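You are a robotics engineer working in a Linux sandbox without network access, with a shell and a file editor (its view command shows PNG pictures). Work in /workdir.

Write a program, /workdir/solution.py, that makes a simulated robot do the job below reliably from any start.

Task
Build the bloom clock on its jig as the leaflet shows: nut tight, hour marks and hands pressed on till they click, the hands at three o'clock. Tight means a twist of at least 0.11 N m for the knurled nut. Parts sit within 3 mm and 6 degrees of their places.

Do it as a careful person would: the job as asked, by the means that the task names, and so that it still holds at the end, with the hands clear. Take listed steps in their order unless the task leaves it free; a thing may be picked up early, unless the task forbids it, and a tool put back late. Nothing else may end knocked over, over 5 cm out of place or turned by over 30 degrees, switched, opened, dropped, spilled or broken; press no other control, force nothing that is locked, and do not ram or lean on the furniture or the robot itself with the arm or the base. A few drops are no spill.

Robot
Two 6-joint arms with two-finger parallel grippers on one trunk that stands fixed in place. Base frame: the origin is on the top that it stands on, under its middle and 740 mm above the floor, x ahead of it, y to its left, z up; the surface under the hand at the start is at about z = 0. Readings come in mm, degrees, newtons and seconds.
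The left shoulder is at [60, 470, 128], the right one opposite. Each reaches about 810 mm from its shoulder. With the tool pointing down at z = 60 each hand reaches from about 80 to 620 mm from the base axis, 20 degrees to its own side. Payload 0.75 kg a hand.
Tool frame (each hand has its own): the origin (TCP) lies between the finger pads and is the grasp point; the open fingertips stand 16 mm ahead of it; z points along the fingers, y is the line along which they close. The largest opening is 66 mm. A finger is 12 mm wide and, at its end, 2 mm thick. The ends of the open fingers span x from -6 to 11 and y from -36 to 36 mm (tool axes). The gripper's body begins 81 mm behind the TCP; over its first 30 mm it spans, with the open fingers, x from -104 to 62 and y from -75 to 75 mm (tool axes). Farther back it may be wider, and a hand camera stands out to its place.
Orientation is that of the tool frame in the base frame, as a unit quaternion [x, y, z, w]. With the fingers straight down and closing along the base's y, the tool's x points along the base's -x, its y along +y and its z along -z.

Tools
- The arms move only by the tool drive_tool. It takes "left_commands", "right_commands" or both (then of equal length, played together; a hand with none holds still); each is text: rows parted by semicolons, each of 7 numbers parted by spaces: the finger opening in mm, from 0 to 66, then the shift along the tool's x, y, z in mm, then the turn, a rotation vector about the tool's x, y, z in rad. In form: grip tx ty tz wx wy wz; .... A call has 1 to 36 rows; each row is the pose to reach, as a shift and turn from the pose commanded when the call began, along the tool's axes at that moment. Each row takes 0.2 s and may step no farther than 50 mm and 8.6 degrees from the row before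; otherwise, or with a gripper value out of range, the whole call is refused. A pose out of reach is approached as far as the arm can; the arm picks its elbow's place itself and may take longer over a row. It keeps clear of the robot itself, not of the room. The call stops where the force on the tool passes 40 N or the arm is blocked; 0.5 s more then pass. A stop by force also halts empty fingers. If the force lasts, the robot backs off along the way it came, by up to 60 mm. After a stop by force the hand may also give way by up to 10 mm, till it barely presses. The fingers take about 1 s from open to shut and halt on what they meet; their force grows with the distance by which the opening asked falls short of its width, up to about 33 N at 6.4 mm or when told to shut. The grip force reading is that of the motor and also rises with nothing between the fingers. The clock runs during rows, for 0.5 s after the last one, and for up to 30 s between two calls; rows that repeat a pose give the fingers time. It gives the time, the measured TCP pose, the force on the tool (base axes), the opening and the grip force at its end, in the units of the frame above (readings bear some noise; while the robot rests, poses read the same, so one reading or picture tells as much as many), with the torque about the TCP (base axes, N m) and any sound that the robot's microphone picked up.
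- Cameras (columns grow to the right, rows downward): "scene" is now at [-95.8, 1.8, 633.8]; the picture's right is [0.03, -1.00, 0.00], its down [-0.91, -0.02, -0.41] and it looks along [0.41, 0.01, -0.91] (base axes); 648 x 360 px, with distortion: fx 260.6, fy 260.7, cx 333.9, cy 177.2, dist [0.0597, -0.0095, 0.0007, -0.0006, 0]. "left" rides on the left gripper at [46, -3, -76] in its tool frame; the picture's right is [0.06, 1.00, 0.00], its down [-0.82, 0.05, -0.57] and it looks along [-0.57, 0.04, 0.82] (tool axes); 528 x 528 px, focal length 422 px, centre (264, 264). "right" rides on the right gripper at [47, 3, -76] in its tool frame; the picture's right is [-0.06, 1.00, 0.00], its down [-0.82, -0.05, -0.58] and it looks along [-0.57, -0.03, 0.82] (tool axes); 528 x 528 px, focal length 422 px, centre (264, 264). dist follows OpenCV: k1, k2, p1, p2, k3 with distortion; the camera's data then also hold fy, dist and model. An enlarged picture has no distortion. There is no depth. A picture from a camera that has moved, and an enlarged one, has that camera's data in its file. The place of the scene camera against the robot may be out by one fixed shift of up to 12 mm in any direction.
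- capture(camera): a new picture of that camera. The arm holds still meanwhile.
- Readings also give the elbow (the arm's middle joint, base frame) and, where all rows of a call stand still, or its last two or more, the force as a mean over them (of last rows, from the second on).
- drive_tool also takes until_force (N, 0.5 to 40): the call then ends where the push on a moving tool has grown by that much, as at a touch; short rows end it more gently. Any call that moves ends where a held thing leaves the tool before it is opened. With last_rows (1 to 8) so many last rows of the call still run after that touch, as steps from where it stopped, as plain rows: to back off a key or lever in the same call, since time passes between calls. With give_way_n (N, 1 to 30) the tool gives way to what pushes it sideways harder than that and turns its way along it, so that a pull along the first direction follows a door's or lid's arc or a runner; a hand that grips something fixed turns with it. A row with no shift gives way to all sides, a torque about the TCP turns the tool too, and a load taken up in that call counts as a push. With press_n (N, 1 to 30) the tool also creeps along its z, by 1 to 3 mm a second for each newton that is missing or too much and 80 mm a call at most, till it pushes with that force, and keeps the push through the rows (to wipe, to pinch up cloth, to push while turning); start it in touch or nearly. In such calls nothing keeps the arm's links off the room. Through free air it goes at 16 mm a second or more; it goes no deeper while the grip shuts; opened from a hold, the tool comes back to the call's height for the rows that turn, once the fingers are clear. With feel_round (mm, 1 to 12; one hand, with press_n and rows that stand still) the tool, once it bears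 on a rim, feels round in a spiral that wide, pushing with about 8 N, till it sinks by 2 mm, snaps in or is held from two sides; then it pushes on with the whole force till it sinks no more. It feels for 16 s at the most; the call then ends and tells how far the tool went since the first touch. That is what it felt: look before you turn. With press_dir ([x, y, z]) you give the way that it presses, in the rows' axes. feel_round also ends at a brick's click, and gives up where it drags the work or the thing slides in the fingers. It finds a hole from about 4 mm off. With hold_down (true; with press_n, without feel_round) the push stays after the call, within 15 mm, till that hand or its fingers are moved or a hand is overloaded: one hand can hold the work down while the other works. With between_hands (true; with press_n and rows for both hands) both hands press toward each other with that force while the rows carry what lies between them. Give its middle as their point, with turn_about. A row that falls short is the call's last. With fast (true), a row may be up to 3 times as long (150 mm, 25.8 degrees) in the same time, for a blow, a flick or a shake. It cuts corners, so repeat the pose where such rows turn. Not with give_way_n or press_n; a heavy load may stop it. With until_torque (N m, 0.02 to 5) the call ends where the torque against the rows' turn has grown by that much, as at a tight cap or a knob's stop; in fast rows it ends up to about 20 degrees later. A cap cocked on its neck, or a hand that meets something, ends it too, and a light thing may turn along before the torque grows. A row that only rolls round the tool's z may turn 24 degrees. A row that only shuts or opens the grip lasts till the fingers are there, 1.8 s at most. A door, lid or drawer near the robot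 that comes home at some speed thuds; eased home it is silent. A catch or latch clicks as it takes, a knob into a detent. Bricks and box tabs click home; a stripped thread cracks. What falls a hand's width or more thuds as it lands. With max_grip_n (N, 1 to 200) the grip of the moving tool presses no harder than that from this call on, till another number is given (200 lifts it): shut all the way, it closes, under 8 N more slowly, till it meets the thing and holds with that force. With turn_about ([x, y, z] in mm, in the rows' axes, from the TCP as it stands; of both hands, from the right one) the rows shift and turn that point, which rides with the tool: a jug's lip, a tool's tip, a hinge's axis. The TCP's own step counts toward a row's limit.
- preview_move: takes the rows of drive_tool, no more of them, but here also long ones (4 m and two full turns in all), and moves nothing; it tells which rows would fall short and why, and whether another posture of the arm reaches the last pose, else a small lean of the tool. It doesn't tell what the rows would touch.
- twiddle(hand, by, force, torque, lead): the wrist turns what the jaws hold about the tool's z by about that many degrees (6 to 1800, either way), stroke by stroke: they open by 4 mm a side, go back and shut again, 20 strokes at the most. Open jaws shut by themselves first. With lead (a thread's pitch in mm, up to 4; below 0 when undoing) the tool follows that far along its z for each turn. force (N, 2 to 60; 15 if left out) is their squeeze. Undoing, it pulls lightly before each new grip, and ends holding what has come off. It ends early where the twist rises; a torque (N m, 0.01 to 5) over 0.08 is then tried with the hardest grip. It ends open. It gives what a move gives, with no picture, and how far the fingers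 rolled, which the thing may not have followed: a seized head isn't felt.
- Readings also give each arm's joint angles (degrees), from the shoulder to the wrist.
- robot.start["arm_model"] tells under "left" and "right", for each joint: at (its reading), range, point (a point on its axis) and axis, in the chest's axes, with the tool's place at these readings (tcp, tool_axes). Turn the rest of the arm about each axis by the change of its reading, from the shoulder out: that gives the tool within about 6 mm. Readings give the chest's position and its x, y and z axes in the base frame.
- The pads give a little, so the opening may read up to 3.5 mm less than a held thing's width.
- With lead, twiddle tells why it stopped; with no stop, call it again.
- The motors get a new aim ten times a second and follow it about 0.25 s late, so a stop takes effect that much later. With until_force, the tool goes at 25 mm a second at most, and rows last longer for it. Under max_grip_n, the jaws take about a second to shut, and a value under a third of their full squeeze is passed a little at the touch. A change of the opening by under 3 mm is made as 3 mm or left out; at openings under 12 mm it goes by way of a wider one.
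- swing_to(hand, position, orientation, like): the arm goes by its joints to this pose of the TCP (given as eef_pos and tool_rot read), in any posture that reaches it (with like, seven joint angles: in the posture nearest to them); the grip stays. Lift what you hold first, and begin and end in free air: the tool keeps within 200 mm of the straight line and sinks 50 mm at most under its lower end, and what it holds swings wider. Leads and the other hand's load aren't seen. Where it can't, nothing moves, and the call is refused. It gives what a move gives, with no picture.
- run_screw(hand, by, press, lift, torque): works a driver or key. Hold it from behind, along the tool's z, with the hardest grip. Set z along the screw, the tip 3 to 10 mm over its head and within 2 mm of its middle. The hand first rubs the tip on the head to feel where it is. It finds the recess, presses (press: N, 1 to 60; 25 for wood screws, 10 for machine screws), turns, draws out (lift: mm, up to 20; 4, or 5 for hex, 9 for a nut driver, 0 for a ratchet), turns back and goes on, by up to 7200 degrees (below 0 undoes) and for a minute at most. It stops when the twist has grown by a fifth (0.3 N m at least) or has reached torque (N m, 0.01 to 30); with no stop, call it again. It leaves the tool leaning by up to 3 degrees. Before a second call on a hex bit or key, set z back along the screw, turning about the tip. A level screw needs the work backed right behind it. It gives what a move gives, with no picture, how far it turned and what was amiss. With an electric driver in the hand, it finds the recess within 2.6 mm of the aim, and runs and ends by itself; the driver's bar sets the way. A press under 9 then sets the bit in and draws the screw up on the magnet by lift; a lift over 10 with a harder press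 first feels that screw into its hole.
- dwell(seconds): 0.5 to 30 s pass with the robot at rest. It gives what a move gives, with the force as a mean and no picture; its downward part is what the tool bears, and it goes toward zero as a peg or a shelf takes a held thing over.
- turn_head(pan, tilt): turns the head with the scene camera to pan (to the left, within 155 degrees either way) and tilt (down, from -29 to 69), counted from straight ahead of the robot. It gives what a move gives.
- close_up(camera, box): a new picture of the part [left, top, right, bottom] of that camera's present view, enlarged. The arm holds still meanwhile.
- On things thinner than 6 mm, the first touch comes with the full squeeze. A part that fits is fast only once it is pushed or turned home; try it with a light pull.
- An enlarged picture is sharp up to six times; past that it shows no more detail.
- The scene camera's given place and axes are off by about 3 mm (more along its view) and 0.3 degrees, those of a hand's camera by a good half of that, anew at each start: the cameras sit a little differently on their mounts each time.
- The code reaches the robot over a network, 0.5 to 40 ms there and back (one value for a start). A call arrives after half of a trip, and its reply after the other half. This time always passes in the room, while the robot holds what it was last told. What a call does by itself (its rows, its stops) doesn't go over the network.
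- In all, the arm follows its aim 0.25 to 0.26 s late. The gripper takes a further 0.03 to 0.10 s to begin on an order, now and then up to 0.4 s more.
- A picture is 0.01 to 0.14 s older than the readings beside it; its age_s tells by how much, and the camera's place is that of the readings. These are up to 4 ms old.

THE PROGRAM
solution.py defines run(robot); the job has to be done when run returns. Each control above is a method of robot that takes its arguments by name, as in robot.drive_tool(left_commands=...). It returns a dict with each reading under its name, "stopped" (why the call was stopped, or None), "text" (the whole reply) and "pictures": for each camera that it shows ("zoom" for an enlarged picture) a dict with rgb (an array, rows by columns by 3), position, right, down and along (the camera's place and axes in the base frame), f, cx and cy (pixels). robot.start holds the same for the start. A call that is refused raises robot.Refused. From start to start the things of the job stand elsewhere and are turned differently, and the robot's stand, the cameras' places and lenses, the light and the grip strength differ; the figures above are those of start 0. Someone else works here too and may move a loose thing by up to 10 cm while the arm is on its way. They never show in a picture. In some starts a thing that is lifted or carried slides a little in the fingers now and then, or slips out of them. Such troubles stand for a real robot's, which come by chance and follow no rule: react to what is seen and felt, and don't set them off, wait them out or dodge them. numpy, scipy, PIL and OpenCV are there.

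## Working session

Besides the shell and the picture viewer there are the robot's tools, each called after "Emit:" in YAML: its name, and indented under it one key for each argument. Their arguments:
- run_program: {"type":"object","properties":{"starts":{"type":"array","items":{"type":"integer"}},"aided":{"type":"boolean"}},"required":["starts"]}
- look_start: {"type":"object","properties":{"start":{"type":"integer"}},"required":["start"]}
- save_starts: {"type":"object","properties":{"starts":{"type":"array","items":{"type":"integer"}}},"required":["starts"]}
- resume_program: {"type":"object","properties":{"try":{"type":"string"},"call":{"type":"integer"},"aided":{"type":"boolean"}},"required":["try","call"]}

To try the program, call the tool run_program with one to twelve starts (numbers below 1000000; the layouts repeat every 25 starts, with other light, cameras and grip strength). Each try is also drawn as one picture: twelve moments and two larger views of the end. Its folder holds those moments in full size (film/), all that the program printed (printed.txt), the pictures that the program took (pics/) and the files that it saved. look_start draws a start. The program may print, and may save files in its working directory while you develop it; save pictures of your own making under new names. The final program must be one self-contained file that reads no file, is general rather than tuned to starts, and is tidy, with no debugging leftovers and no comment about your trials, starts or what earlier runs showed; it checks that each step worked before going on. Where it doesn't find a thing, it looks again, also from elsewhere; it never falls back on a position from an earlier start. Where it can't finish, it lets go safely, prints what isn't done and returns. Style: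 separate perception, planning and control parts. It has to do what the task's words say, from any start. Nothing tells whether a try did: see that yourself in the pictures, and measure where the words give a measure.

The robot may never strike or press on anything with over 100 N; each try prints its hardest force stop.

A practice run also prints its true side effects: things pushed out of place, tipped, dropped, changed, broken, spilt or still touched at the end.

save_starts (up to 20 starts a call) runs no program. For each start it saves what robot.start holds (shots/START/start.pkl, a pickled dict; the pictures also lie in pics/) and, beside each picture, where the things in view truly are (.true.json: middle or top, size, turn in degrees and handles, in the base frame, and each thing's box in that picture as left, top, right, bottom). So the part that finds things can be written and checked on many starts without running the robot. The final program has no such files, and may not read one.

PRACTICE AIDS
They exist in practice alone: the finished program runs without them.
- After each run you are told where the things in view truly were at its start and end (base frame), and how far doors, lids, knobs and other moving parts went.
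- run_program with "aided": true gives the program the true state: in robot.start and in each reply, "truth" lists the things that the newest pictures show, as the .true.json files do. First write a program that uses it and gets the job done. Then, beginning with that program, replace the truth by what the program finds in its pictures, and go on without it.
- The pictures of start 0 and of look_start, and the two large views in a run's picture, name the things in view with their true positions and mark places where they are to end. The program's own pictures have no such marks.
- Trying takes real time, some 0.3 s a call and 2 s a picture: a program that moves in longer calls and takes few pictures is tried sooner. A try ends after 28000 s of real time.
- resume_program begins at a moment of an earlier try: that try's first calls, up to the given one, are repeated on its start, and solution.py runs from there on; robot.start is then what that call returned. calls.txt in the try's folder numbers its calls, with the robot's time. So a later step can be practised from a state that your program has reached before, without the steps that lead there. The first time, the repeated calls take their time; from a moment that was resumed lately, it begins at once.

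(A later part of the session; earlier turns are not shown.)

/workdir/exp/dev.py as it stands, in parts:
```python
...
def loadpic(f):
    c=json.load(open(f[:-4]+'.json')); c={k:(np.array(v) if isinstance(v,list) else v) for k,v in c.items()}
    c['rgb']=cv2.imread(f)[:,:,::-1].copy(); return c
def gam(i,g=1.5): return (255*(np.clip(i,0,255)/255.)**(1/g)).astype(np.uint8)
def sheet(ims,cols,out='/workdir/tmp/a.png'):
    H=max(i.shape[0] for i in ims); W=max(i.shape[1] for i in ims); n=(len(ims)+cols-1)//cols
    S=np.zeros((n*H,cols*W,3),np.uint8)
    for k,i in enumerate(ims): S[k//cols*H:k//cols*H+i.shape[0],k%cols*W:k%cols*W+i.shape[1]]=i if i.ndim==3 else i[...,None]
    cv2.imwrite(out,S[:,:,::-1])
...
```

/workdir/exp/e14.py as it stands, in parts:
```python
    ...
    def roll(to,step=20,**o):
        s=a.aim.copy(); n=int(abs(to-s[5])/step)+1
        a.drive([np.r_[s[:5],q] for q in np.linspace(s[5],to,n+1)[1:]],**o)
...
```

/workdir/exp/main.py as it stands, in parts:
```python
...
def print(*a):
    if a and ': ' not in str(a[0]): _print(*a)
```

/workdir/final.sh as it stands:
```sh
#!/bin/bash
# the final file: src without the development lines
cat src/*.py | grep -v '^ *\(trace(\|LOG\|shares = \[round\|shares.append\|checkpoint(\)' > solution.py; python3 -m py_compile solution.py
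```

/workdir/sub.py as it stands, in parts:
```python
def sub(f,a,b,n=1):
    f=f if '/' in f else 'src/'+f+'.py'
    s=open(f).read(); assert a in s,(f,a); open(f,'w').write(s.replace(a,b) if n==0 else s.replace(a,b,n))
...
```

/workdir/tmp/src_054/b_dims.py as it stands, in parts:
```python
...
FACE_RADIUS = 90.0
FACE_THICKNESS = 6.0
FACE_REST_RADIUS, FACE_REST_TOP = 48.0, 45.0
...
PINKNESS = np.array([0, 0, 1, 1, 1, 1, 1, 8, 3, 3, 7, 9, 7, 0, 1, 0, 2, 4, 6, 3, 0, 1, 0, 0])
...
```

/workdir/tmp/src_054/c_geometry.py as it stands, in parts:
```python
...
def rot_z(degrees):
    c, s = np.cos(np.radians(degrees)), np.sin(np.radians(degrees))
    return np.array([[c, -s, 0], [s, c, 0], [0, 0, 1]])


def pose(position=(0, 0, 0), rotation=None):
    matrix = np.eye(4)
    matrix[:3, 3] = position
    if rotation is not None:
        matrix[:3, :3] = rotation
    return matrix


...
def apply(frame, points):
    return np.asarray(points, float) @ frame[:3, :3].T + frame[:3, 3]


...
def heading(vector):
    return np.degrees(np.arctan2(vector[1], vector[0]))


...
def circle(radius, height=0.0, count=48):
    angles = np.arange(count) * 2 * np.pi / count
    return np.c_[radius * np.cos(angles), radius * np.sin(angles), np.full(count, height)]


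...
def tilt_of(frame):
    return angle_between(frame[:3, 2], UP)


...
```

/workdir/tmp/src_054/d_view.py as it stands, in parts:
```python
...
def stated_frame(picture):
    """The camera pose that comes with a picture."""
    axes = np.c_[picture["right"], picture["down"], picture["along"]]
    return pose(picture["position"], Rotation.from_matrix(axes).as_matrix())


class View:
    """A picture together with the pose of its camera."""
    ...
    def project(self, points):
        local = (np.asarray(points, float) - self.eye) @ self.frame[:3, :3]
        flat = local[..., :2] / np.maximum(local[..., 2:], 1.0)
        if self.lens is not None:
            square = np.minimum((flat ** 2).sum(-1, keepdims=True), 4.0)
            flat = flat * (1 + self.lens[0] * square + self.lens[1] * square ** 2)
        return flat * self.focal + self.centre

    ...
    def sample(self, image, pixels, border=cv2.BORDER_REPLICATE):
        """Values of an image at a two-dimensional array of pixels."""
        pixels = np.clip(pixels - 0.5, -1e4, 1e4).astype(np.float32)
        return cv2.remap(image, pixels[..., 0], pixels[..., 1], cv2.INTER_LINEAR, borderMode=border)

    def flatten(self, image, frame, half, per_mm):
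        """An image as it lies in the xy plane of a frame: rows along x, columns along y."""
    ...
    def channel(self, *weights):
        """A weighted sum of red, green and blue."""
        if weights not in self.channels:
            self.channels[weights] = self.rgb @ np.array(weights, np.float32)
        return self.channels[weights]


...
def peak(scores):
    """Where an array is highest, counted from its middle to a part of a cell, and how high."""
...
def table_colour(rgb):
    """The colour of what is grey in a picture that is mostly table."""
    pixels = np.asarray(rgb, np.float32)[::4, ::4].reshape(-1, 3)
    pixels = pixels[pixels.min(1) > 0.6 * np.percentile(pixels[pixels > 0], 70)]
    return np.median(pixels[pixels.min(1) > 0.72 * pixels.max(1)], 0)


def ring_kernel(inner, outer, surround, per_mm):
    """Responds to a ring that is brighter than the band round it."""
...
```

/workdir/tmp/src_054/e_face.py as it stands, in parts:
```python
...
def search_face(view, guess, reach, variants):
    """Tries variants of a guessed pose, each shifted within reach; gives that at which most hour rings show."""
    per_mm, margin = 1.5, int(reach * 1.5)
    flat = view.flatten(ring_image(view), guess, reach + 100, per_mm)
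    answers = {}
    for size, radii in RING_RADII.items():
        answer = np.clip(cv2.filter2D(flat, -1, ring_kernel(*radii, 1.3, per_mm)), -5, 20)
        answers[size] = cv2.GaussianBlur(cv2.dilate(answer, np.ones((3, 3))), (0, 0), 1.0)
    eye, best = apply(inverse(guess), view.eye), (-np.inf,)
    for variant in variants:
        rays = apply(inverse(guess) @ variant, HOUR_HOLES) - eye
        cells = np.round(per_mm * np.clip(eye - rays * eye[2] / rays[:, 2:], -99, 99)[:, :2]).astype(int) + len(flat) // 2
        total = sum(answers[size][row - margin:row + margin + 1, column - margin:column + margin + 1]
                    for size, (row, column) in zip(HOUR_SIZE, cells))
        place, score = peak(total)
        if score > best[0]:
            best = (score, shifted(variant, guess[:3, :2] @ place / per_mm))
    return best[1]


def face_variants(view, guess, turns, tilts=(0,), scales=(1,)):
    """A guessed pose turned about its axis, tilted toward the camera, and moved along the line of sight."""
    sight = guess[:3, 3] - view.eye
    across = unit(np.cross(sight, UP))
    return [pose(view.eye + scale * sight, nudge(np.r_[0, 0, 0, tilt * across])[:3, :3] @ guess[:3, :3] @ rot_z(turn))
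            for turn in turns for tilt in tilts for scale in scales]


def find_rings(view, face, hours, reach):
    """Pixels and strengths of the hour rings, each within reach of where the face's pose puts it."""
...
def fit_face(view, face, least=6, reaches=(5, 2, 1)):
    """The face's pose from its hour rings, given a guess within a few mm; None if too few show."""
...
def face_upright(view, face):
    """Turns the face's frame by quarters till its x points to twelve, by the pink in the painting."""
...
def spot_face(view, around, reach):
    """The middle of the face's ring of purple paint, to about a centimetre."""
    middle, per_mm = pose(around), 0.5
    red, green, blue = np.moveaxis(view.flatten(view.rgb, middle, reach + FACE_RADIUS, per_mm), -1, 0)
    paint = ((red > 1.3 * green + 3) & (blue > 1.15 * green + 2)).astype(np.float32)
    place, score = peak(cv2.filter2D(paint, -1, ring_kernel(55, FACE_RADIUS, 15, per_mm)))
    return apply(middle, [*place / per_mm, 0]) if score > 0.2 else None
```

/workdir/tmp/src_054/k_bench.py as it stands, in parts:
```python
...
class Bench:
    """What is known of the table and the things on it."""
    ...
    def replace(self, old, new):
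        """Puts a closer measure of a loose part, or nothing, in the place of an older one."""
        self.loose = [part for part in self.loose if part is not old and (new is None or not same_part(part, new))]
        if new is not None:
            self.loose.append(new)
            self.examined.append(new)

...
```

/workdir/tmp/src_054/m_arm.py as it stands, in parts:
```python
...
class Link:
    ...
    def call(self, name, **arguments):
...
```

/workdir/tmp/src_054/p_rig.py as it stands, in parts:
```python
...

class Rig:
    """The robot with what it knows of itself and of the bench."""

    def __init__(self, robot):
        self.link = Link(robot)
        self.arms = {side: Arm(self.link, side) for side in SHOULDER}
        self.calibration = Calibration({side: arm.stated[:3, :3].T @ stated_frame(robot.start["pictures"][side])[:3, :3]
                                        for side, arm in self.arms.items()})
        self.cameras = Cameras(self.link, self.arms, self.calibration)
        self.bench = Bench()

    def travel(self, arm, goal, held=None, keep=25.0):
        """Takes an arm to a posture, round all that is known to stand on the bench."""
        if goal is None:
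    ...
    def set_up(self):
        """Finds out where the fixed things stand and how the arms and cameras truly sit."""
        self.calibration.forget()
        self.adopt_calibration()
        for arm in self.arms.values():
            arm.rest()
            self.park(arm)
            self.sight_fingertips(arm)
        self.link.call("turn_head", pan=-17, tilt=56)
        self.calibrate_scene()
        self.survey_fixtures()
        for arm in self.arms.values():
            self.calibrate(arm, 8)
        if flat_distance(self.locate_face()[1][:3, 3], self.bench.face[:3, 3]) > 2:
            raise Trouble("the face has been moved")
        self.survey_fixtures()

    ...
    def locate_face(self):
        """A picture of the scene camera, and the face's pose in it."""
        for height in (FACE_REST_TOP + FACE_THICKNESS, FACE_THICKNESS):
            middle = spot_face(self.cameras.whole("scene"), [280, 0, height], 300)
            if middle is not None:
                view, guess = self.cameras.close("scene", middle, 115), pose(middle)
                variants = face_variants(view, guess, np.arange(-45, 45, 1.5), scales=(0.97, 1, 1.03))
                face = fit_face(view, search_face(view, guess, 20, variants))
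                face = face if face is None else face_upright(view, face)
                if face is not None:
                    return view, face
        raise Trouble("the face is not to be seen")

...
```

```bash
cd /workdir; cat > tmp/f86.py <<'EOF'
exec(open('/workdir/exp/dev.py').read())
r='/workdir/runs/054_start86/pics/'
print(sorted(os.listdir(r))[:120])
ims=[gam(loadpic(r+f'{n}.png')['rgb']) for n in ['000_scene','010_scene','011_zoom','013_zoom']]
sheet(ims,2)
EOF
python3 tmp/f86.py; cat src/d_view.py
```

```text
['000_left.json', '000_left.png', '000_right.json', '000_right.png', '000_scene.json', '000_scene.png', '003_zoom.json', '003_zoom.png', '004_zoom.json', '004_zoom.png', '006_zoom.json', '006_zoom.png', '007_zoom.json', '007_zoom.png', '010_scene.json', '010_scene.png', '011_zoom.json', '011_zoom.png', '012_scene.json', '012_scene.png', '013_zoom.json', '013_zoom.png', '015_zoom.json', '015_zoom.png', '016_zoom.json', '016_zoom.png', '019_zoom.json', '019_zoom.png', '020_zoom.json', '020_zoom.png', '022_scene.json', '022_scene.png', '023_zoom.json', '023_zoom.png', '024_scene.json', '024_scene.png', '025_zoom.json', '025_zoom.png', '027_zoom.json', '027_zoom.png', '028_zoom.json', '028_zoom.png', '030_zoom.json', '030_zoom.png', '031_zoom.json', '031_zoom.png', '033_scene.json', '033_scene.png', '034_zoom.json', '034_zoom.png', '035_scene.json', '035_scene.png', '036_zoom.json', '036_zoom.png', '038_zoom.json', '038_zoom.png', '039_zoom.json', '039_zoom.png', '041_zoom.json', '041_zoom.png', '042_zoom.json', '042_zoom.png', '044_scene.json', '044_scene.png', '045_zoom.json', '045_zoom.png', '046_scene.json', '046_scene.png', '047_zoom.json', '047_zoom.png', '049_zoom.json', '049_zoom.png', '050_zoom.json', '050_zoom.png', '052_zoom.json', '052_zoom.png',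 '053_zoom.json', '053_zoom.png', '055_scene.json', '055_scene.png', '056_zoom.json', '056_zoom.png', '057_scene.json', '057_scene.png', '058_zoom.json', '058_zoom.png', '060_zoom.json', '060_zoom.png', '061_zoom.json', '061_zoom.png', '063_zoom.json', '063_zoom.png', '064_zoom.json', '064_zoom.png', '066_scene.json', '066_scene.png', '067_zoom.json', '067_zoom.png', '068_scene.json', '068_scene.png', '069_zoom.json', '069_zoom.png', '071_zoom.json', '071_zoom.png', '072_zoom.json', '072_zoom.png', '074_zoom.json', '074_zoom.png', '075_zoom.json', '075_zoom.png', '077_scene.json', '077_scene.png', '078_zoom.json', '078_zoom.png', '079_scene.json', '079_scene.png', '080_zoom.json', '080_zoom.png', '081_zoom.json', '081_zoom.png']

# ======================================================================================
# Perception: pictures
# ======================================================================================

def stated_frame(picture):
    """The camera pose that comes with a picture."""
    axes = np.c_[picture["right"], picture["down"], picture["along"]]
    return pose(picture["position"], Rotation.from_matrix(axes).as_matrix())


class View:
    """A picture together with the pose of its camera."""

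    def __init__(self, picture, frame):
        self.rgb = np.asarray(picture["rgb"], np.float32)
        self.size = np.array(self.rgb.shape[1::-1])
        self.focal = np.array([picture["f"], picture.get("fy", picture["f"])], float)
        self.centre = np.array([picture["cx"], picture["cy"]], float)
        self.lens = picture.get("dist")
        self.stated = stated_frame(picture)
        self.frame = frame
        self.covers = []
        self.channels = {}

    @property
    def eye(self):
        return self.frame[:3, 3]

    def depth(self, points):
        return (np.asarray(points, float) - self.eye) @ self.frame[:3, 2]

    def scale(self, point):
        """Pixels per mm at a point."""
        return self.focal[0] / max(self.depth(point), 1.0)

    def project(self, points):
        local = (np.asarray(points, float) - self.eye) @ self.frame[:3, :3]
        flat = local[..., :2] / np.maximum(local[..., 2:], 1.0)
        if self.lens is not None:
            square = np.minimum((flat ** 2).sum(-1, keepdims=True), 4.0)
            flat = flat * (1 + self.lens[0] * square + self.lens[1] * square ** 2)
        return flat * self.focal + self.centre

    def shows(self, pixels, margin=0.0):
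        return np.all((pixels > margin) & (pixels < self.size - margin), axis=-1)

    def cover(self, corners):
        """Notes a convex body that is in the way, such as a finger."""
        self.covers.append(ConvexHull(corners).equations)

    def hidden(self, points):
        result = np.zeros(len(points), bool)
        for planes in self.covers:
            rates = (points - self.eye) @ planes[:, :3].T
            cuts = -(planes @ np.r_[self.eye, 1]) / np.where(rates == 0, 1e-9, rates)
            result |= np.where(rates < 0, cuts, 0).max(1) < np.where(rates < 0, 1, cuts).min(1)
        return result

    def overlaps(self, points, corners):
        """Which points show within the outline of a convex body, before or behind it."""
        hull = cv2.convexHull(self.project(corners).astype(np.float32))[:, 0]
        sides = np.roll(hull, -1, 0) - hull
        return np.all(((self.project(points)[:, None] - hull) * sides[:, ::-1] * [-1, 1]).sum(2) > 0, axis=1)

    def ray(self, pixels):
        flat = (np.asarray(pixels, float) - self.centre) / self.focal
        return unit(np.concatenate([flat, np.ones_like(flat[..., :1])], -1)) @ self.frame[:3, :3].T

    def on_plane(self, pixels, height):
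        ray = self.ray(pixels)
        return self.eye + ray * (height - self.eye[2]) / ray[..., 2:]

    def sample(self, image, pixels, border=cv2.BORDER_REPLICATE):
        """Values of an image at a two-dimensional array of pixels."""
        pixels = np.clip(pixels - 0.5, -1e4, 1e4).astype(np.float32)
        return cv2.remap(image, pixels[..., 0], pixels[..., 1], cv2.INTER_LINEAR, borderMode=border)

    def flatten(self, image, frame, half, per_mm):
        """An image as it lies in the xy plane of a frame: rows along x, columns along y."""
        steps = np.arange(-round(half * per_mm), round(half * per_mm) + 1) / per_mm
        x, y = np.meshgrid(steps, steps, indexing="ij")
        shrink = self.scale(frame[:3, 3]) / per_mm
        if shrink > 1.5:
            image = cv2.GaussianBlur(image, (0, 0), 0.4 * shrink)
        return self.sample(image, self.project(apply(frame, np.stack([x, y, 0 * x], -1))), cv2.BORDER_CONSTANT)

    def paint_over(self, corners, colour, spare):
        """Blots out a convex body, and so many pixels round it."""
        hull = cv2.convexHull(self.project(corners).astype(np.int32))
        cv2.fillConvexPoly(self.rgb, hull, colour)
        cv2.polylines(self.rgb, [hull], True, colour, 2 * spare + 1)
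        self.channels = {}

    def channel(self, *weights):
        """A weighted sum of red, green and blue."""
        if weights not in self.channels:
            self.channels[weights] = self.rgb @ np.array(weights, np.float32)
        return self.channels[weights]


def finger_covers(opening, margin=0.5):
    """The corners of both fingers in the tool frame, a little enlarged."""
    corners = np.concatenate([box_corners((least - margin, inner - margin, FINGERTIP_Z - height + margin),
                                          (most + margin, outer + margin, FINGERTIP_Z - height + margin))
                              for height, least, most, inner, outer in FINGER[:2]]) + [0, opening / 2, 0]
    return [corners, corners * [1, -1, 1]]


def peak(scores):
    """Where an array is highest, counted from its middle to a part of a cell, and how high."""
    row, column = np.unravel_index(np.argmax(scores), scores.shape)
    place = np.array([row, column], float)
    for axis, line, index in ((0, scores[:, column], row), (1, scores[row], column)):
        if 0 < index < len(line) - 1:
            before, at, after = line[index - 1:index + 2]
            place[axis] += 0.5 * (before - after) / min(before - 2 * at + after, -1e-9)
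    return place - (np.array(scores.shape) - 1) / 2, float(scores[row, column])


def brightness(view):
    return view.channel(0.33, 0.34, 0.33)


def darkness(view):
    return view.channel(-0.33, -0.34, -0.33)


def woodness(view):
    return view.channel(1, 0, -1.1)


def goldness(view):
    return view.channel(0, 1, -1.55)


def redness(view):
    return view.channel(1, -1.6, 0)


def tealness(view):
    return view.channel(-1.3, 0.7, 0.3)


def yellow_share(view):
    """Near 0 on the table, about 0.5 on wood and over 0.7 on gold."""
    return 1 - (view.rgb[..., 2] + 2) / (view.rgb[..., 0] + 2)


def table_colour(rgb):
    """The colour of what is grey in a picture that is mostly table."""
    pixels = np.asarray(rgb, np.float32)[::4, ::4].reshape(-1, 3)
    pixels = pixels[pixels.min(1) > 0.6 * np.percentile(pixels[pixels > 0], 70)]
    return np.median(pixels[pixels.min(1) > 0.72 * pixels.max(1)], 0)


def ring_kernel(inner, outer, surround, per_mm):
    """Responds to a ring that is brighter than the band round it."""
    steps = np.arange(-int((outer + surround + 1) * per_mm), int((outer + surround + 1) * per_mm) + 1) / per_mm
    radius = np.hypot(*np.meshgrid(steps, steps))

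    def band(low, high):
        weight = np.clip((radius - low) * per_mm + 0.5, 0, 1) * np.clip((high - radius) * per_mm + 0.5, 0, 1)
        return weight / weight.sum()

    return (band(inner, outer) - band(outer, outer + surround)).astype(np.float32)


def box_kernel(half, surround, turn, per_mm, front_only=False):
    """Responds to a turned rectangle that is brighter than the band round it, or than that before and beside it."""
    reach = int((np.hypot(*half) + 1.5 * surround) * per_mm)
    x, y = np.meshgrid(*[np.arange(-reach, reach + 1) / per_mm] * 2, indexing="ij")
    along, across, _ = np.moveaxis(np.stack([x, y, 0 * x], -1) @ rot_z(turn), -1, 0)
    outside = np.maximum(np.abs(along) - half[0], np.abs(across) - half[1])
    inner, outer = (np.clip((edge - outside) * per_mm + 0.5, 0, 1) for edge in (0, surround))
    band = (outer - inner) * ((along < half[0]) | (not front_only))
    return (inner / inner.sum() - band / band.sum()).astype(np.float32)


def overhead(views, low, high, per_mm):
    """Joins pictures from one place into one that looks straight down on the table, whose grey is made 100."""
    eye, size = views[0].eye, ((np.asarray(high) - low) * per_mm).astype(int)
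    picture = {"position": eye, "right": [0, -1, 0], "down": [-1, 0, 0], "along": -UP, "f": per_mm * eye[2],
               "cx": (high[1] - eye[1]) * per_mm, "cy": (high[0] - eye[0]) * per_mm, "rgb": np.zeros((*size, 3))}
    joined = View(picture, stated_frame(picture))

    def to_pixels(view):
        lens = [[view.focal[0], 0, view.centre[0] - 0.5], [0, view.focal[1], view.centre[1] - 0.5], [0, 0, 1]]
        return lens @ view.frame[:3, :3].T

    for view in views:
        warp, shape = to_pixels(joined) @ np.linalg.inv(to_pixels(view)), tuple(size[::-1].tolist())
        inside = cv2.warpPerspective(np.pad(np.ones(view.size[::-1] - 8, np.uint8), 4), warp, shape, flags=cv2.INTER_NEAREST)
        joined.rgb[inside > 0] = cv2.warpPerspective(view.rgb, warp, shape)[inside > 0]
    joined.rgb *= 100 / table_colour(joined.rgb)
    return joined
```

View /workdir/tmp/a.png

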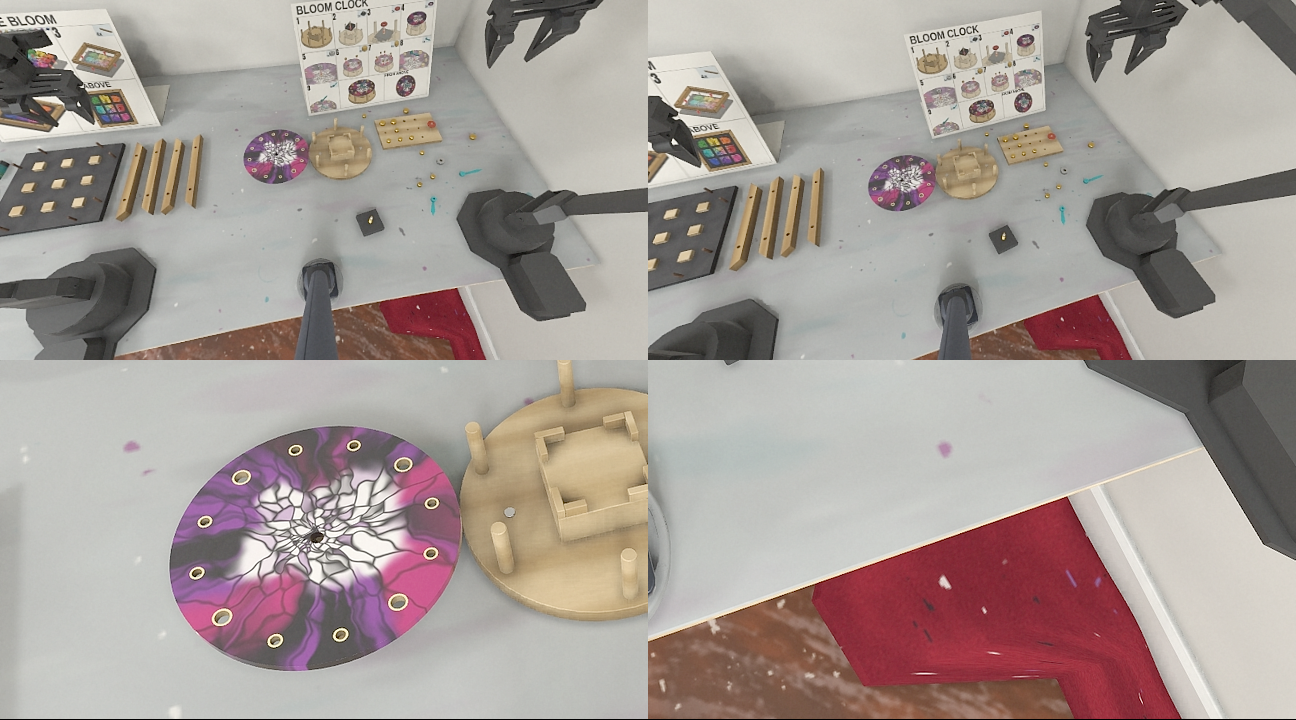

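```bash
cd /workdir; cat > tmp/f86.py <<'EOF'
exec(open('/workdir/exp/dev.py').read())
r='/workdir/runs/054_start86/pics/'
cast=table_colour(loadpic(r+'000_scene.png')['rgb'])
def V(n):
    p=loadpic(r+n+'.png'); v=View(p,stated_frame(p)); v.rgb*=cast.mean()/cast; return v
for a,b in [('010_scene','011_zoom'),('022_scene','023_zoom'),('033_scene','034_zoom'),('044_scene','045_zoom'),('077_scene','078_zoom')]:
    middle=spot_face(V(a),[280,0,FACE_REST_TOP+FACE_THICKNESS],300)
    view,guess=V(b),pose(middle)
    variants = face_variants(view, guess, np.arange(-45, 45, 1.5), scales=(0.97, 1, 1.03))
    s=search_face(view, guess, 20, variants)
    f=fit_face(view,s)
    print(middle,s[:3,3],heading(s[:3,0]),None if f is None else (f[:3,3],heading(f[:3,0]),tilt_of(f)))
    print(find_rings(view,s,np.arange(12),5)[1])
    if f is not None:
        angles = -3.0 * (np.arange(120) - 2)
        points = np.array([[rot_z(angle)[:, 0] * radius for angle in angles] for radius in (62, 65, 83, 86)])
        pink = view.sample(view.channel(1, 0, -1), view.project(apply(f, points))).mean(0).reshape(24, 5).mean(1)
        print([round(np.corrcoef(np.roll(pink, -6 * quarter), PINKNESS)[0, 1],2) for quarter in range(4)])
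EOF
python3 tmp/f86.py
```

```text
[349.53  73.12  51.  ] [339.7   71.84  68.87] 4.5 None
[22.83 65.01 27.89 27.9  78.96 30.19 22.93 65.18 29.3  33.41 82.04 31.34]
[349.77  73.35  51.  ] [352.71  74.76  51.  ] 4.5 None
[24.06 60.66 27.33 29.6  74.25 29.9  24.32 62.11 28.56 36.78 78.15 30.8 ]
[349.73  73.25  51.  ] [339.71  71.87  68.87] 4.5 None
[22.82 64.87 27.73 27.75 77.87 30.26 22.61 65.39 28.74 33.66 82.58 31.48]
[349.64  73.34  51.  ] [339.72  71.86  68.87] 4.5 None
[22.77 64.75 27.48 27.4  77.55 30.42 22.75 65.6  28.96 33.67 82.41 31.2 ]
[349.77  73.32  51.  ] [339.64  71.9   68.87] 33.0 (array([344.97,  73.01,  61.5 ]), np.float64(33.724855246289465), np.float64(0.07632218711213438))
[81.83 54.68 64.98 70.13 64.93 77.53 89.45 60.99 65.44 85.03 80.   82.5 ]
[np.float64(0.99), np.float64(-0.07), np.float64(-0.42), np.float64(-0.11)]
```

```bash
cd /workdir; grep -n "search_face\|fit_face(" src/*.py; cat > tmp/ff.py <<'EOF'
exec(open('/workdir/exp/dev.py').read())
import re, multiprocessing as mp
src=open('/workdir/src/e_face.py').read()
new=src.replace("np.clip(cv2.filter2D(flat, -1, ring_kernel(*radii, 1.3, per_mm)), -5, 20)","np.arcsinh(np.maximum(cv2.filter2D(flat, -1, ring_kernel(*radii, 1.3, per_mm)) / 5, -1))")
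assert new!=src
old_search=search_face
G=dict(globals()); exec(new,G); new_search=G['search_face']
def one(r):
    cv2.setNumThreads(1)
    calls=[l.split() for l in open(r+'/calls.txt')]
    n=[int(c[0]) for c in calls if c[-1]=='turn_head']
    if not n or n[0]>20: return None
    n=n[0]; r+='/pics/'
    if not os.path.exists(r+f'{n+3:03d}_zoom.png') or not os.path.exists(r+f'{n+2:03d}_scene.png'): return None
    cast=table_colour(loadpic(r+'000_scene.png')['rgb'])
    def V(n):
        p=loadpic(r+n+'.png'); v=View(p,stated_frame(p)); v.rgb*=cast.mean()/cast; return v
    middle=spot_face(V(f'{n+2:03d}_scene'),[280,0,FACE_REST_TOP+FACE_THICKNESS],300)
    view,guess=V(f'{n+3:03d}_zoom'),pose(middle)
    variants = face_variants(view, guess, np.arange(-45, 45, 1.5), scales=(0.97, 1, 1.03))
    out=[]
    for S in (old_search,new_search):
        s=S(view, guess, 20, variants); f=fit_face(view,s); f=f if f is None else face_upright(view,f)
        out.append(None if f is None else (round(heading(f[:3,0]),1),round(f[2,3],1),round(s[2,3],1),int(np.median(find_rings(view,f,np.arange(12),1)[1]))))
    return r[14:-6],out
rs=sorted(glob.glob('/workdir/runs/04[3-9]_*')+glob.glob('/workdir/runs/05*'))
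with mp.Pool(6) as p:
    for x in p.map(one,rs):
        if x: print(x[0],*[None if o is None else tuple(map(float,o)) for o in x[1]])
EOF
nproc; time python3 tmp/ff.py
```

```text
src/e_face.py:10:def search_face(view, guess, reach, variants):
src/e_face.py:55:def fit_face(view, face, least=6, reaches=(5, 2, 1)):
src/p_rig.py:98:                face = fit_face(view, search_face(view, guess, 20, variants))
src/p_rig.py:133:        face = fit_face(view, search_face(view, guess, 15, variants))
src/r_pair.py:41:        face = fit_face(view, search_face(view, guess, 8, face_variants(view, guess, np.arange(-4.5, 5, 1.5), (-4, 0, 4))), 5)
src/s_job.py:188:    def fit_face(self):
2
043_start10 (-2.7, 63.8, 68.9, 70.0) (-2.7, 63.8, 68.9, 70.0)
043_start11 (34.3, 63.3, 68.9, 71.0) (34.3, 63.3, 68.9, 71.0)
043_start12 (-19.7, 57.0, 51.0, 66.0) (-19.7, 57.0, 51.0, 66.0)
043_start13 (22.8, 59.8, 51.0, 60.0) (22.8, 59.8, 51.0, 60.0)
043_start2 (21.1, 57.6, 51.0, 69.0) (21.1, 57.6, 51.0, 69.0)
043_start8 (-35.6, 53.1, 51.0, 74.0) (-35.6, 53.1, 51.0, 74.0)
043_start9 (13.1, 60.1, 51.0, 61.0) (13.1, 60.1, 51.0, 61.0)
044_start14 (35.0, 49.9, 51.0, 58.0) (35.0, 49.9, 51.0, 58.0)
044_start15 (-29.1, 54.2, 51.0, 59.0) (-29.1, 54.2, 51.0, 59.0)
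044_start16 (28.4, 53.7, 51.0, 61.0) (28.4, 53.7, 51.0, 61.0)
044_start17 (27.9, 58.8, 51.0, 72.0) (27.9, 58.8, 51.0, 72.0)
045_start3 (12.0, 57.2, 51.0, 68.0) (12.0, 57.2, 51.0, 68.0)
045_start7 (-1.9, 54.6, 51.0, 66.0) (-1.9, 54.6, 51.0, 66.0)
046_start26 (34.1, 63.2, 68.9, 57.0) (34.1, 63.2, 68.9, 57.0)
046_start30 (11.2, 53.3, 51.0, 63.0) (11.2, 53.3, 51.0, 63.0)
046_start31 (12.7, 53.0, 51.0, 55.0) (12.7, 53.0, 51.0, 55.0)
046_start32 (-1.8, 55.2, 51.0, 72.0) (-1.8, 55.2, 51.0, 72.0)
046_start39 (35.5, 59.1, 51.0, 73.0) (35.5, 59.2, 51.0, 73.0)
046_start40 (-29.3, 65.3, 68.9, 45.0) (-29.3, 65.3, 68.9, 45.0)
046_start41 (28.3, 65.8, 68.9, 77.0) (28.3, 65.8, 68.9, 77.0)
046_start44 (-22.2, 59.8, 51.0, 61.0) (-22.2, 59.8, 51.0, 61.0)
047_start50 (-34.2, 58.2, 51.0, 80.0) (-34.2, 58.2, 51.0, 80.0)
047_start52 (21.0, 53.1, 51.0, 60.0) (21.0, 53.1, 51.0, 60.0)
047_start55 (11.0, 64.5, 68.9, 63.0) (11.0, 64.5, 68.9, 63.0)
047_start58 (-35.3, 62.4, 68.9, 67.0) (-35.3, 62.4, 68.9, 67.0)
047_start60 (-2.8, 61.1, 68.9, 76.0) (-2.8, 61.1, 68.9, 76.0)
047_start62 (-19.8, 57.6, 51.0, 73.0) (-19.8, 57.6, 51.0, 73.0)
047_start63 (22.7, 56.4, 51.0, 54.0) (22.7, 56.4, 51.0, 54.0)
047_start76 (34.1, 61.0, 68.9, 65.0) (34.1, 61.0, 68.9, 65.0)
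047_start78 (12.0, 53.7, 51.0, 62.0) (12.0, 53.7, 51.0, 62.0)
047_start80 (11.2, 58.2, 51.0, 68.0) (11.2, 58.2, 51.0, 68.0)
050_start51 (34.5, 59.0, 51.0, 50.0) (34.5, 59.0, 51.0, 50.0)
050_start53 (12.1, 62.3, 68.9, 59.0) (12.1, 62.3, 68.9, 59.0)
050_start54 (-4.1, 52.9, 51.0, 67.0) (-4.1, 52.9, 51.0, 67.0)
050_start56 (12.8, 57.7, 51.0, 57.0) (12.8, 57.7, 51.0, 57.0)
050_start57 (-1.6, 60.2, 51.0, 71.0) (-1.6, 60.2, 51.0, 71.0)
050_start64 (34.9, 62.1, 68.9, 66.0) (34.9, 62.1, 68.9, 66.0)
050_start65 (-29.0, 61.3, 68.9, 68.0) (-29.0, 61.3, 68.9, 68.0)
050_start67 (27.9, 54.3, 51.0, 71.0) (27.9, 54.3, 51.0, 71.0)
050_start68 (-4.5, 60.0, 68.9, 74.0) (-4.5, 60.0, 68.9, 74.0)
050_start69 (-21.8, 54.0, 51.0, 64.0) (-21.8, 54.0, 51.0, 64.0)
050_start75 (-34.6, 61.3, 68.9, 62.0) (-34.6, 61.3, 68.9, 62.0)
054_start77 (20.9, 62.7, 68.9, 74.0) (20.9, 62.7, 68.9, 74.0)
054_start81 (12.7, 59.2, 51.0, 64.0) (12.7, 59.2, 51.0, 64.0)
054_start82 (-1.7, 58.4, 51.0, 57.0) (-1.7, 58.4, 51.0, 57.0)
054_start83 (-35.2, 58.7, 51.0, 67.0) (-35.2, 58.7, 51.0, 67.0)
054_start84 (13.0, 54.5, 51.0, 67.0) (13.0, 54.5, 51.0, 67.0)
054_start85 (-2.8, 56.8, 51.0, 82.0) (-2.8, 56.8, 51.0, 82.0)
054_start86 None (33.7, 61.5, 68.9, 73.0)
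054_start87 (-19.7, 54.0, 51.0, 75.0) (-19.7, 54.0, 51.0, 75.0)
054_start88 (22.7, 62.6, 68.9, 58.0) (22.7, 62.6, 68.9, 58.0)
054_start89 (35.8, 58.3, 51.0, 57.0) (35.8, 58.3, 51.0, 57.0)
054_start90 (-29.3, 59.4, 51.0, 58.0) (-29.3, 59.4, 51.0, 58.0)
real	0m7.342s
user	0m12.987s
sys	0m0.929s
```

```bash
cd /workdir; cat > tmp/ff2.py <<'EOF'
exec(open('/workdir/exp/dev.py').read())
for r in sorted(glob.glob('/workdir/runs/04[3-9]_*')+glob.glob('/workdir/runs/05*')):
    calls=[l.split() for l in open(r+'/calls.txt')]
    n=[int(c[0]) for c in calls if c[-1]=='turn_head']
    if not n or n[0]>20: continue
    n=n[0]; name=r[14:]; r+='/pics/'
    if not os.path.exists(r+f'{n+2:03d}_scene.png'): continue
    cast=table_colour(loadpic(r+'000_scene.png')['rgb'])
    p=loadpic(r+f'{n+2:03d}_scene.png'); view=View(p,stated_frame(p)); view.rgb*=cast.mean()/cast
    out=[]
    for h in (51,5):
        middle, per_mm = pose([280,0,h]), 0.5
        red, green, blue = np.moveaxis(view.flatten(view.rgb, middle, 300 + FACE_RADIUS, per_mm), -1, 0)
        paint = ((red > 1.3 * green + 3) & (blue > 1.15 * green + 2)).astype(np.float32)
        S=cv2.filter2D(paint, -1, ring_kernel(55, FACE_RADIUS, 15, per_mm))
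        for k in range(2):
            place,score=peak(S); out.append((apply(middle,[*place/per_mm,0])[:2].round(),round(score,2)))
            c=(place+(np.array(S.shape)-1)/2).astype(int); cv2.circle(S,(int(c[1]),int(c[0])),70,0,-1)
    print(name,*[f'{a}{b}' for a,b in out])
EOF
python3 tmp/ff2.py; grep -n "BENCH_LOW\b.*=\|FACE_REST_TOP *=\|FACE_THICKNESS *=" src/*.py; cat src/a_head.py
```

```text
043_start10 [306. 101.]0.54 [-105. -207.]0.42 [-101. -226.]0.4 [326. 102.]0.34
043_start11 [354.  72.]0.53 [-100. -204.]0.37 [ -96. -221.]0.37 [385.  66.]0.29
043_start12 [339. 211.]0.58 [ -91. -184.]0.38 [ -95. -196.]0.4 [362. 224.]0.37
043_start13 [374. 108.]0.55 [ -99. -185.]0.42 [ -96. -200.]0.43 [405. 106.]0.33
043_start2 [305. 207.]0.56 [427. 277.]0.09 [330. 214.]0.32 [265. 339.]0.12
043_start8 [271. 201.]0.58 [ -58. -179.]0.1 [289. 215.]0.35 [351. 341.]0.14
043_start9 [323. 170.]0.55 [ -59. -188.]0.11 [348. 175.]0.34 [295. 305.]0.13
044_start14 [309. 128.]0.58 [ -92. -184.]0.38 [ -95. -197.]0.41 [339. 134.]0.37
044_start15 [371. 176.]0.57 [ -49. -204.]0.09 [396. 188.]0.36 [449. 319.]0.13
044_start16 [276. 105.]0.56 [389. 187.]0.08 [301. 108.]0.35 [418. 189.]0.11
044_start17 [216. 151.]0.6 [ -56. -180.]0.1 [236. 153.]0.34 [157. 271.]0.12
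045_start3 [310. 139.]0.57 [ -91. -183.]0.38 [ -97. -195.]0.4 [334. 141.]0.35
045_start7 [346.  73.]0.58 [ -99. -208.]0.4 [ -98. -225.]0.4 [371.  73.]0.34
046_start26 [206. 141.]0.59 [313. 231.]0.09 [226. 141.]0.33 [133. 247.]0.12
046_start30 [335. 132.]0.57 [469. 173.]0.09 [364. 136.]0.36 [315. 269.]0.11
046_start31 [399. 156.]0.52 [ -98. -204.]0.4 [ -96. -220.]0.42 [434. 163.]0.35
046_start32 [345.  91.]0.55 [ -96. -196.]0.4 [ -99. -210.]0.42 [370.  92.]0.35
046_start39 [321. 135.]0.57 [-104. -186.]0.45 [-110. -202.]0.45 [349. 135.]0.31
046_start40 [374. 185.]0.52 [503. 131.]0.1 [397. 196.]0.35 [449. 327.]0.16
046_start41 [278. 108.]0.53 [395. 185.]0.1 [302. 106.]0.33 [219. 221.]0.13
046_start44 [225. 210.]0.58 [361. 173.]0.09 [238. 222.]0.37 [281. 357.]0.12
047_start50 [252. 184.]0.58 [ -52. -197.]0.12 [267. 197.]0.36 [333. 321.]0.14
047_start52 [302. 209.]0.58 [423. 279.]0.09 [328. 217.]0.34 [261. 341.]0.12
047_start55 [336. 134.]0.52 [469. 177.]0.09 [360. 136.]0.34 [317. 269.]0.14
047_start58 [273. 206.]0.56 [399. 141.]0.09 [289. 220.]0.36 [355. 343.]0.16
047_start60 [297. 102.]0.56 [ -92. -206.]0.39 [ -95. -221.]0.4 [318. 104.]0.35
047_start62 [340. 206.]0.56 [ -94. -184.]0.38 [ -96. -198.]0.4 [362. 217.]0.36
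047_start63 [372. 114.]0.55 [-100. -181.]0.41 [ -98. -195.]0.43 [403. 114.]0.33
047_start76 [214. 138.]0.59 [ -49. -208.]0.14 [235. 137.]0.32 [ -52. -223.]0.14
047_start78 [309. 135.]0.58 [ -98. -183.]0.41 [ -97. -197.]0.42 [336. 140.]0.35
047_start80 [333. 132.]0.55 [465. 181.]0.09 [357. 134.]0.33 [313. 267.]0.13
050_start51 [207. 138.]0.6 [313. 231.]0.08 [227. 139.]0.31 [133. 245.]0.11
050_start53 [309. 139.]0.54 [ -90. -183.]0.37 [ -92. -195.]0.39 [335. 142.]0.36
050_start54 [360. 173.]0.57 [499. 178.]0.09 [387. 181.]0.36 [381. 321.]0.12
050_start56 [401. 159.]0.53 [ -96. -205.]0.4 [ -96. -220.]0.41 [434. 164.]0.35
050_start57 [346.  77.]0.55 [ -97. -209.]0.35 [369.  76.]0.34 [ -96. -227.]0.34
050_start64 [320. 134.]0.55 [-100. -183.]0.38 [ -97. -200.]0.37 [348. 134.]0.31
050_start65 [375. 179.]0.53 [ -49. -205.]0.1 [399. 190.]0.35 [451. 321.]0.15
050_start67 [209. 150.]0.62 [327. 227.]0.09 [230. 154.]0.35 [151. 271.]0.12
050_start68 [273. 146.]0.57 [ -99. -181.]0.37 [ -98. -197.]0.38 [291. 152.]0.34
050_start69 [221. 208.]0.6 [ -57. -182.]0.08 [237. 221.]0.4 [271. 357.]0.12
050_start75 [251. 178.]0.58 [377. 115.]0.09 [266. 191.]0.37 [331. 315.]0.14
054_start77 [310. 207.]0.52 [ -51. -201.]0.1 [334. 213.]0.32 [271. 339.]0.13
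054_start81 [409. 155.]0.54 [-101. -207.]0.44 [-102. -225.]0.45 [442. 159.]0.34
054_start82 [345.  82.]0.56 [ -96. -204.]0.39 [ -95. -220.]0.41 [369.  82.]0.35
054_start83 [270. 204.]0.57 [397. 139.]0.09 [286. 218.]0.35 [349. 343.]0.15
054_start84 [312. 173.]0.58 [443. 225.]0.09 [338. 178.]0.33 [285. 307.]0.13
054_start85 [293. 102.]0.57 [ -97. -203.]0.33 [314. 104.]0.34 [ -92. -221.]0.33
054_start86 [350.  73.]0.55 [ -96. -204.]0.39 [ -95. -220.]0.4 [381.  68.]0.32
054_start87 [342. 204.]0.56 [-101. -185.]0.44 [ -99. -201.]0.45 [366. 217.]0.36
054_start88 [382. 104.]0.53 [-103. -187.]0.45 [-105. -203.]0.46 [414. 103.]0.32
054_start89 [314. 145.]0.56 [-104. -178.]0.39 [ -99. -194.]0.38 [343. 147.]0.31
054_start90 [373. 180.]0.53 [503. 127.]0.09 [398. 192.]0.35 [451. 323.]0.14
src/b_dims.py:27:BENCH_LOW, BENCH_HIGH = np.array([-10.0, -660.0]), np.array([680.0, 350.0])
src/b_dims.py:41:FACE_THICKNESS = 6.0
src/b_dims.py:42:FACE_REST_RADIUS, FACE_REST_TOP = 48.0, 45.0
"""Builds the bloom clock on its jig.

Lengths are in mm, angles in degrees, forces in N. Poses are 4 x 4 matrices in the base frame.
The parts of this file: dimensions, geometry, perception, calibration, planning, control, the job.
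"""
from collections import namedtuple
from contextlib import suppress
from functools import lru_cache, partial
from heapq import heapify, heappop, heappush
from itertools import islice, product

import cv2
import numpy as np
from scipy.optimize import least_squares
from scipy.spatial import ConvexHull
from scipy.spatial.transform import Rotation
```

```bash
cd /workdir; cat > tmp/ed.py <<'EOF'
from sub import *
sub('e_face','''        answer = np.clip(cv2.filter2D(flat, -1, ring_kernel(*radii, 1.3, per_mm)), -5, 20)
''','''        answer = np.arcsinh(np.maximum(cv2.filter2D(flat, -1, ring_kernel(*radii, 1.3, per_mm)), -5) / 10)
''')
sub('e_face','''    """The middle of the face's ring of purple paint, to about a centimetre."""
    middle, per_mm = pose(around), 0.5
''','''    """The middle of the face's ring of purple paint, within reach of a point, to about a centimetre."""
    middle, per_mm = pose(around), 0.5
    rim = int(FACE_RADIUS * per_mm)
''')
sub('e_face','''ring_kernel(55, FACE_RADIUS, 15, per_mm)))
''','''ring_kernel(55, FACE_RADIUS, 15, per_mm))[rim:-rim, rim:-rim])
''')
sub('p_rig','''[280, 0, height], 300)''','''[320, 40, height], 280)''')
sub('p_rig','''        self.bench = Bench()

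    def travel''','''        self.bench = Bench()
        self.head_poses = cycle(HEAD_POSES)

    def travel''')
sub('p_rig','''        self.link.call("turn_head", pan=-17, tilt=56)
''','''        self.link.call("turn_head", **next(self.head_poses))
''')
sub('p_rig','''class Rig:
''','''HEAD_POSES = [{"pan": -17, "tilt": 56}, {"pan": -10, "tilt": 60}, {"pan": -23, "tilt": 53}]


class Rig:
''')
sub('a_head','from itertools import islice, product','from itertools import cycle, islice, product')
EOF
cd tmp && python3 ed.py; cd ..; grep -n "spot_face" src/*.py; sed -n 25,50p src/r_pair.py; cat src/j_calibration.py
```

```text
src/e_face.py:92:def spot_face(view, around, reach):
src/p_rig.py:94:            middle = spot_face(self.cameras.whole("scene"), [280, 0, height], 300)
src/p_rig.py:127:        middle = spot_face(view, guess[:3, 3], 100)
            for share in (0, *shares):
                between = blend(self.frame, frame, share)
                apart, force = self.gap + share * (gap - self.gap), self.squeeze + share * (squeeze - self.squeeze)
                postures.append(joints_for(arm.base, between @ tool_at_rim(self.bearings[side], self.bite, apart)))
                if postures[-1] is None:
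                    raise Trouble("a pose is out of reach")
                inward = -between[:3, :3] @ rot_z(self.bearings[side])[:, 0]
                biases.append(arm.bias_for(postures[-1], rim_point(self.bite), inward * force))
            aims[arm] = list(arm.aims_through(postures[1:], postures[0]) + np.array(biases[1:] + biases[-1:] * 2))
        self.frame, self.gap, self.squeeze = frame, gap, squeeze
        drive_together(aims)

    def look(self):
        """Notes the face's pose as the scene camera sees it, if it is about where it is thought to be."""
        guess = self.face
        view = self.rig.cameras.close("scene", guess[:3, 3], 110)
        face = fit_face(view, search_face(view, guess, 8, face_variants(view, guess, np.arange(-4.5, 5, 1.5), (-4, 0, 4))), 5)
        trace("face", view, face, off=None if face is None else face[:3, 3] - guess[:3, 3], turn=None if face is None else turn_vector(face[:3, :3] @ guess[:3, :3].T), z=None if face is None else face[2, 3])
        if face is None:
            raise Trouble("the face is not where it should be")
        self.face = face

    def take(self, seat, deepest=10.0):
        """Closes both hands on the face's rim, with the fingertips no farther under it than this."""
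        self.face = self.bench.face
        self.origin = pose(self.face[:3, 3], rot_z(heading(self.face[:3, 0])))


# ======================================================================================
# Calibration: where the arms and the cameras truly are
# ======================================================================================

Sighting = namedtuple("Sighting", "camera stated seen place")


class Calibration:
    """The errors of the joints' readings, the arms' bases and the cameras, fitted to sightings of the face and of the fingertips."""

    # How large the errors may be: of each arm's joints, of its base, of its camera, and of the scene camera.
    SPREADS = np.array([[2.5] * 6] * 2 + [[3.5, 3.5, 1.5, 0.35, 0.35, 0.05]] * 2 + [[1.2, 1.2, 2, 0.25, 0.25, 0.25]] * 2
                       + [[8, 8, 8, 0.3, 0.3, 0.3]])

    def __init__(self, mount_turns):
        self.stated_mounts = {side: pose(CAMERA_PLACE[side], mount_turns[side]) for side in SHOULDER}
        self.forget()

    def forget(self):
        self.errors = np.zeros_like(self.SPREADS)
        self.offsets, self.bases, self.mounts = self.meaning(self.errors)
        self.fingertips = {}
        self.faces = []
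        self.heights = []
        self.sightings = []

    def meaning(self, errors):
        """Each arm's true joint angles less its read ones, its base, and each camera's pose in its tool's or stated frame."""
        bases = {side: pose(SHOULDER[side]) @ nudge(error) for side, error in zip(SHOULDER, errors[2:])}
        mounts = {side: self.stated_mounts[side] @ nudge(error) for side, error in zip(SHOULDER, errors[4:])}
        return dict(zip(SHOULDER, errors)), bases, {**mounts, "scene": nudge(errors[6])}

    def add_face(self, face, height):
        """Starts a new place at which the face lies still, with its painted side at a known height."""
        self.faces.append(face)
        self.heights.append(height)

    def add_sighting(self, camera, stated, seen):
        """The face's pose as a camera sees it; `stated` is the scene camera's stated pose, or an arm's read joints."""
        self.sightings.append(Sighting(camera, stated, seen, len(self.faces) - 1))

    def add_fingertips(self, side, seen):
        """The point between the fingertips as that hand's camera sees it."""
        self.fingertips[side] = seen

    def solve(self):
        """Fits everything anew; each miss counts in units of its expected scatter."""
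        def unpack(values):
            errors, changes = np.split(values.reshape(-1, 6), [len(self.errors)])
            return errors, [face @ nudge(change) for face, change in zip(self.faces, changes)]

        def misses(values):
            errors, faces = unpack(values)
            offsets, bases, mounts = self.meaning(errors)
            result = []
            for camera, stated, seen, place in self.sightings:
                carrier = stated if camera == "scene" else tool_pose(bases[camera], stated + offsets[camera])
                expected = inverse(carrier @ mounts[camera]) @ faces[place]
                turn = np.degrees(cv2.Rodrigues(expected[:3, :3] @ seen[:3, :3].T)[0].ravel())
                miss = np.r_[(expected[:3, 3] - seen[:3, 3]) / (0.1 + 0.0006 * seen[2, 3]), turn / 0.08]
                result.append(miss / (1 + (miss @ miss / 40) ** 2) ** 0.125)
            result += [(apply(mounts[side], seen) - FINGERTIPS) / 0.2 for side, seen in self.fingertips.items()]
            result += [np.r_[face[:2, 2] / 0.002, (face[2, 3] - height) / 0.15] for face, height in zip(faces, self.heights)]
            return np.concatenate(result + [(errors / self.SPREADS).ravel()])

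        start = np.r_[self.errors.ravel(), np.zeros(6 * len(self.faces))]
        fit = least_squares(misses, start, method="lm", max_nfev=5 * (len(start) + 1))
        self.errors, self.faces = unpack(fit.x)
        self.offsets, self.bases, self.mounts = self.meaning(self.errors)Traceback (most recent call last):
  File "/workdir/tmp/ed.py", line 2, in <module>
    sub('e_face','''        answer = np.clip(cv2.filter2D(flat, -1, ring_kernel(*radii, 1.3, per_mm)), -5, 20)
    ~~~^^^^^^^^^^^^^^^^^^^^^^^^^^^^^^^^^^^^^^^^^^^^^^^^^^^^^^^^^^^^^^^^^^^^^^^^^^^^^^^^^^^^^^^^^^^^^^^^^^^^^^^
    ''','''        answer = np.arcsinh(np.maximum(cv2.filter2D(flat, -1, ring_kernel(*radii, 1.3, per_mm)), -5) / 10)
    ^^^^^^^^^^^^^^^^^^^^^^^^^^^^^^^^^^^^^^^^^^^^^^^^^^^^^^^^^^^^^^^^^^^^^^^^^^^^^^^^^^^^^^^^^^^^^^^^^^^^^^^^^^^^^^^^^
    ''')
    ^^^^
  File "/workdir/sub.py", line 3, in sub
    s=open(f).read(); assert a in s,(f,a); open(f,'w').write(s.replace(a,b) if n==0 else s.replace(a,b,n))
      ~~~~^^^
FileNotFoundError: [Errno 2] No such file or directory: 'src/e_face.py'
```

```bash
cd /workdir; PYTHONPATH=. python3 tmp/ed.py; sed -i 's/\[280,0,FACE_REST_TOP+FACE_THICKNESS\],300/[320,40,FACE_REST_TOP+FACE_THICKNESS],280/; s/^assert new!=src//' tmp/ff.py; python3 tmp/ff.py | awk '{print $1,$2,$3,$4}' | column -c 200; ./final.sh; python3 tmp/lint.py; wc solution.py; grep -n "trace\|LOG\|checkpoint\|why(" solution.py; awk 'length>140' solution.py | wc -l;  awk '{print length}' solution.py | sort -n | tail -3
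```

```text
unused top ['run']
unused attrs set()
finger_outline unused ['frame']  
move unused [] UNDEFINED ['SQUEEZE']
long []
blank3 []
[]
  2983  17728 146667 solution.py
0
134
135
135bash: column: command not found
```

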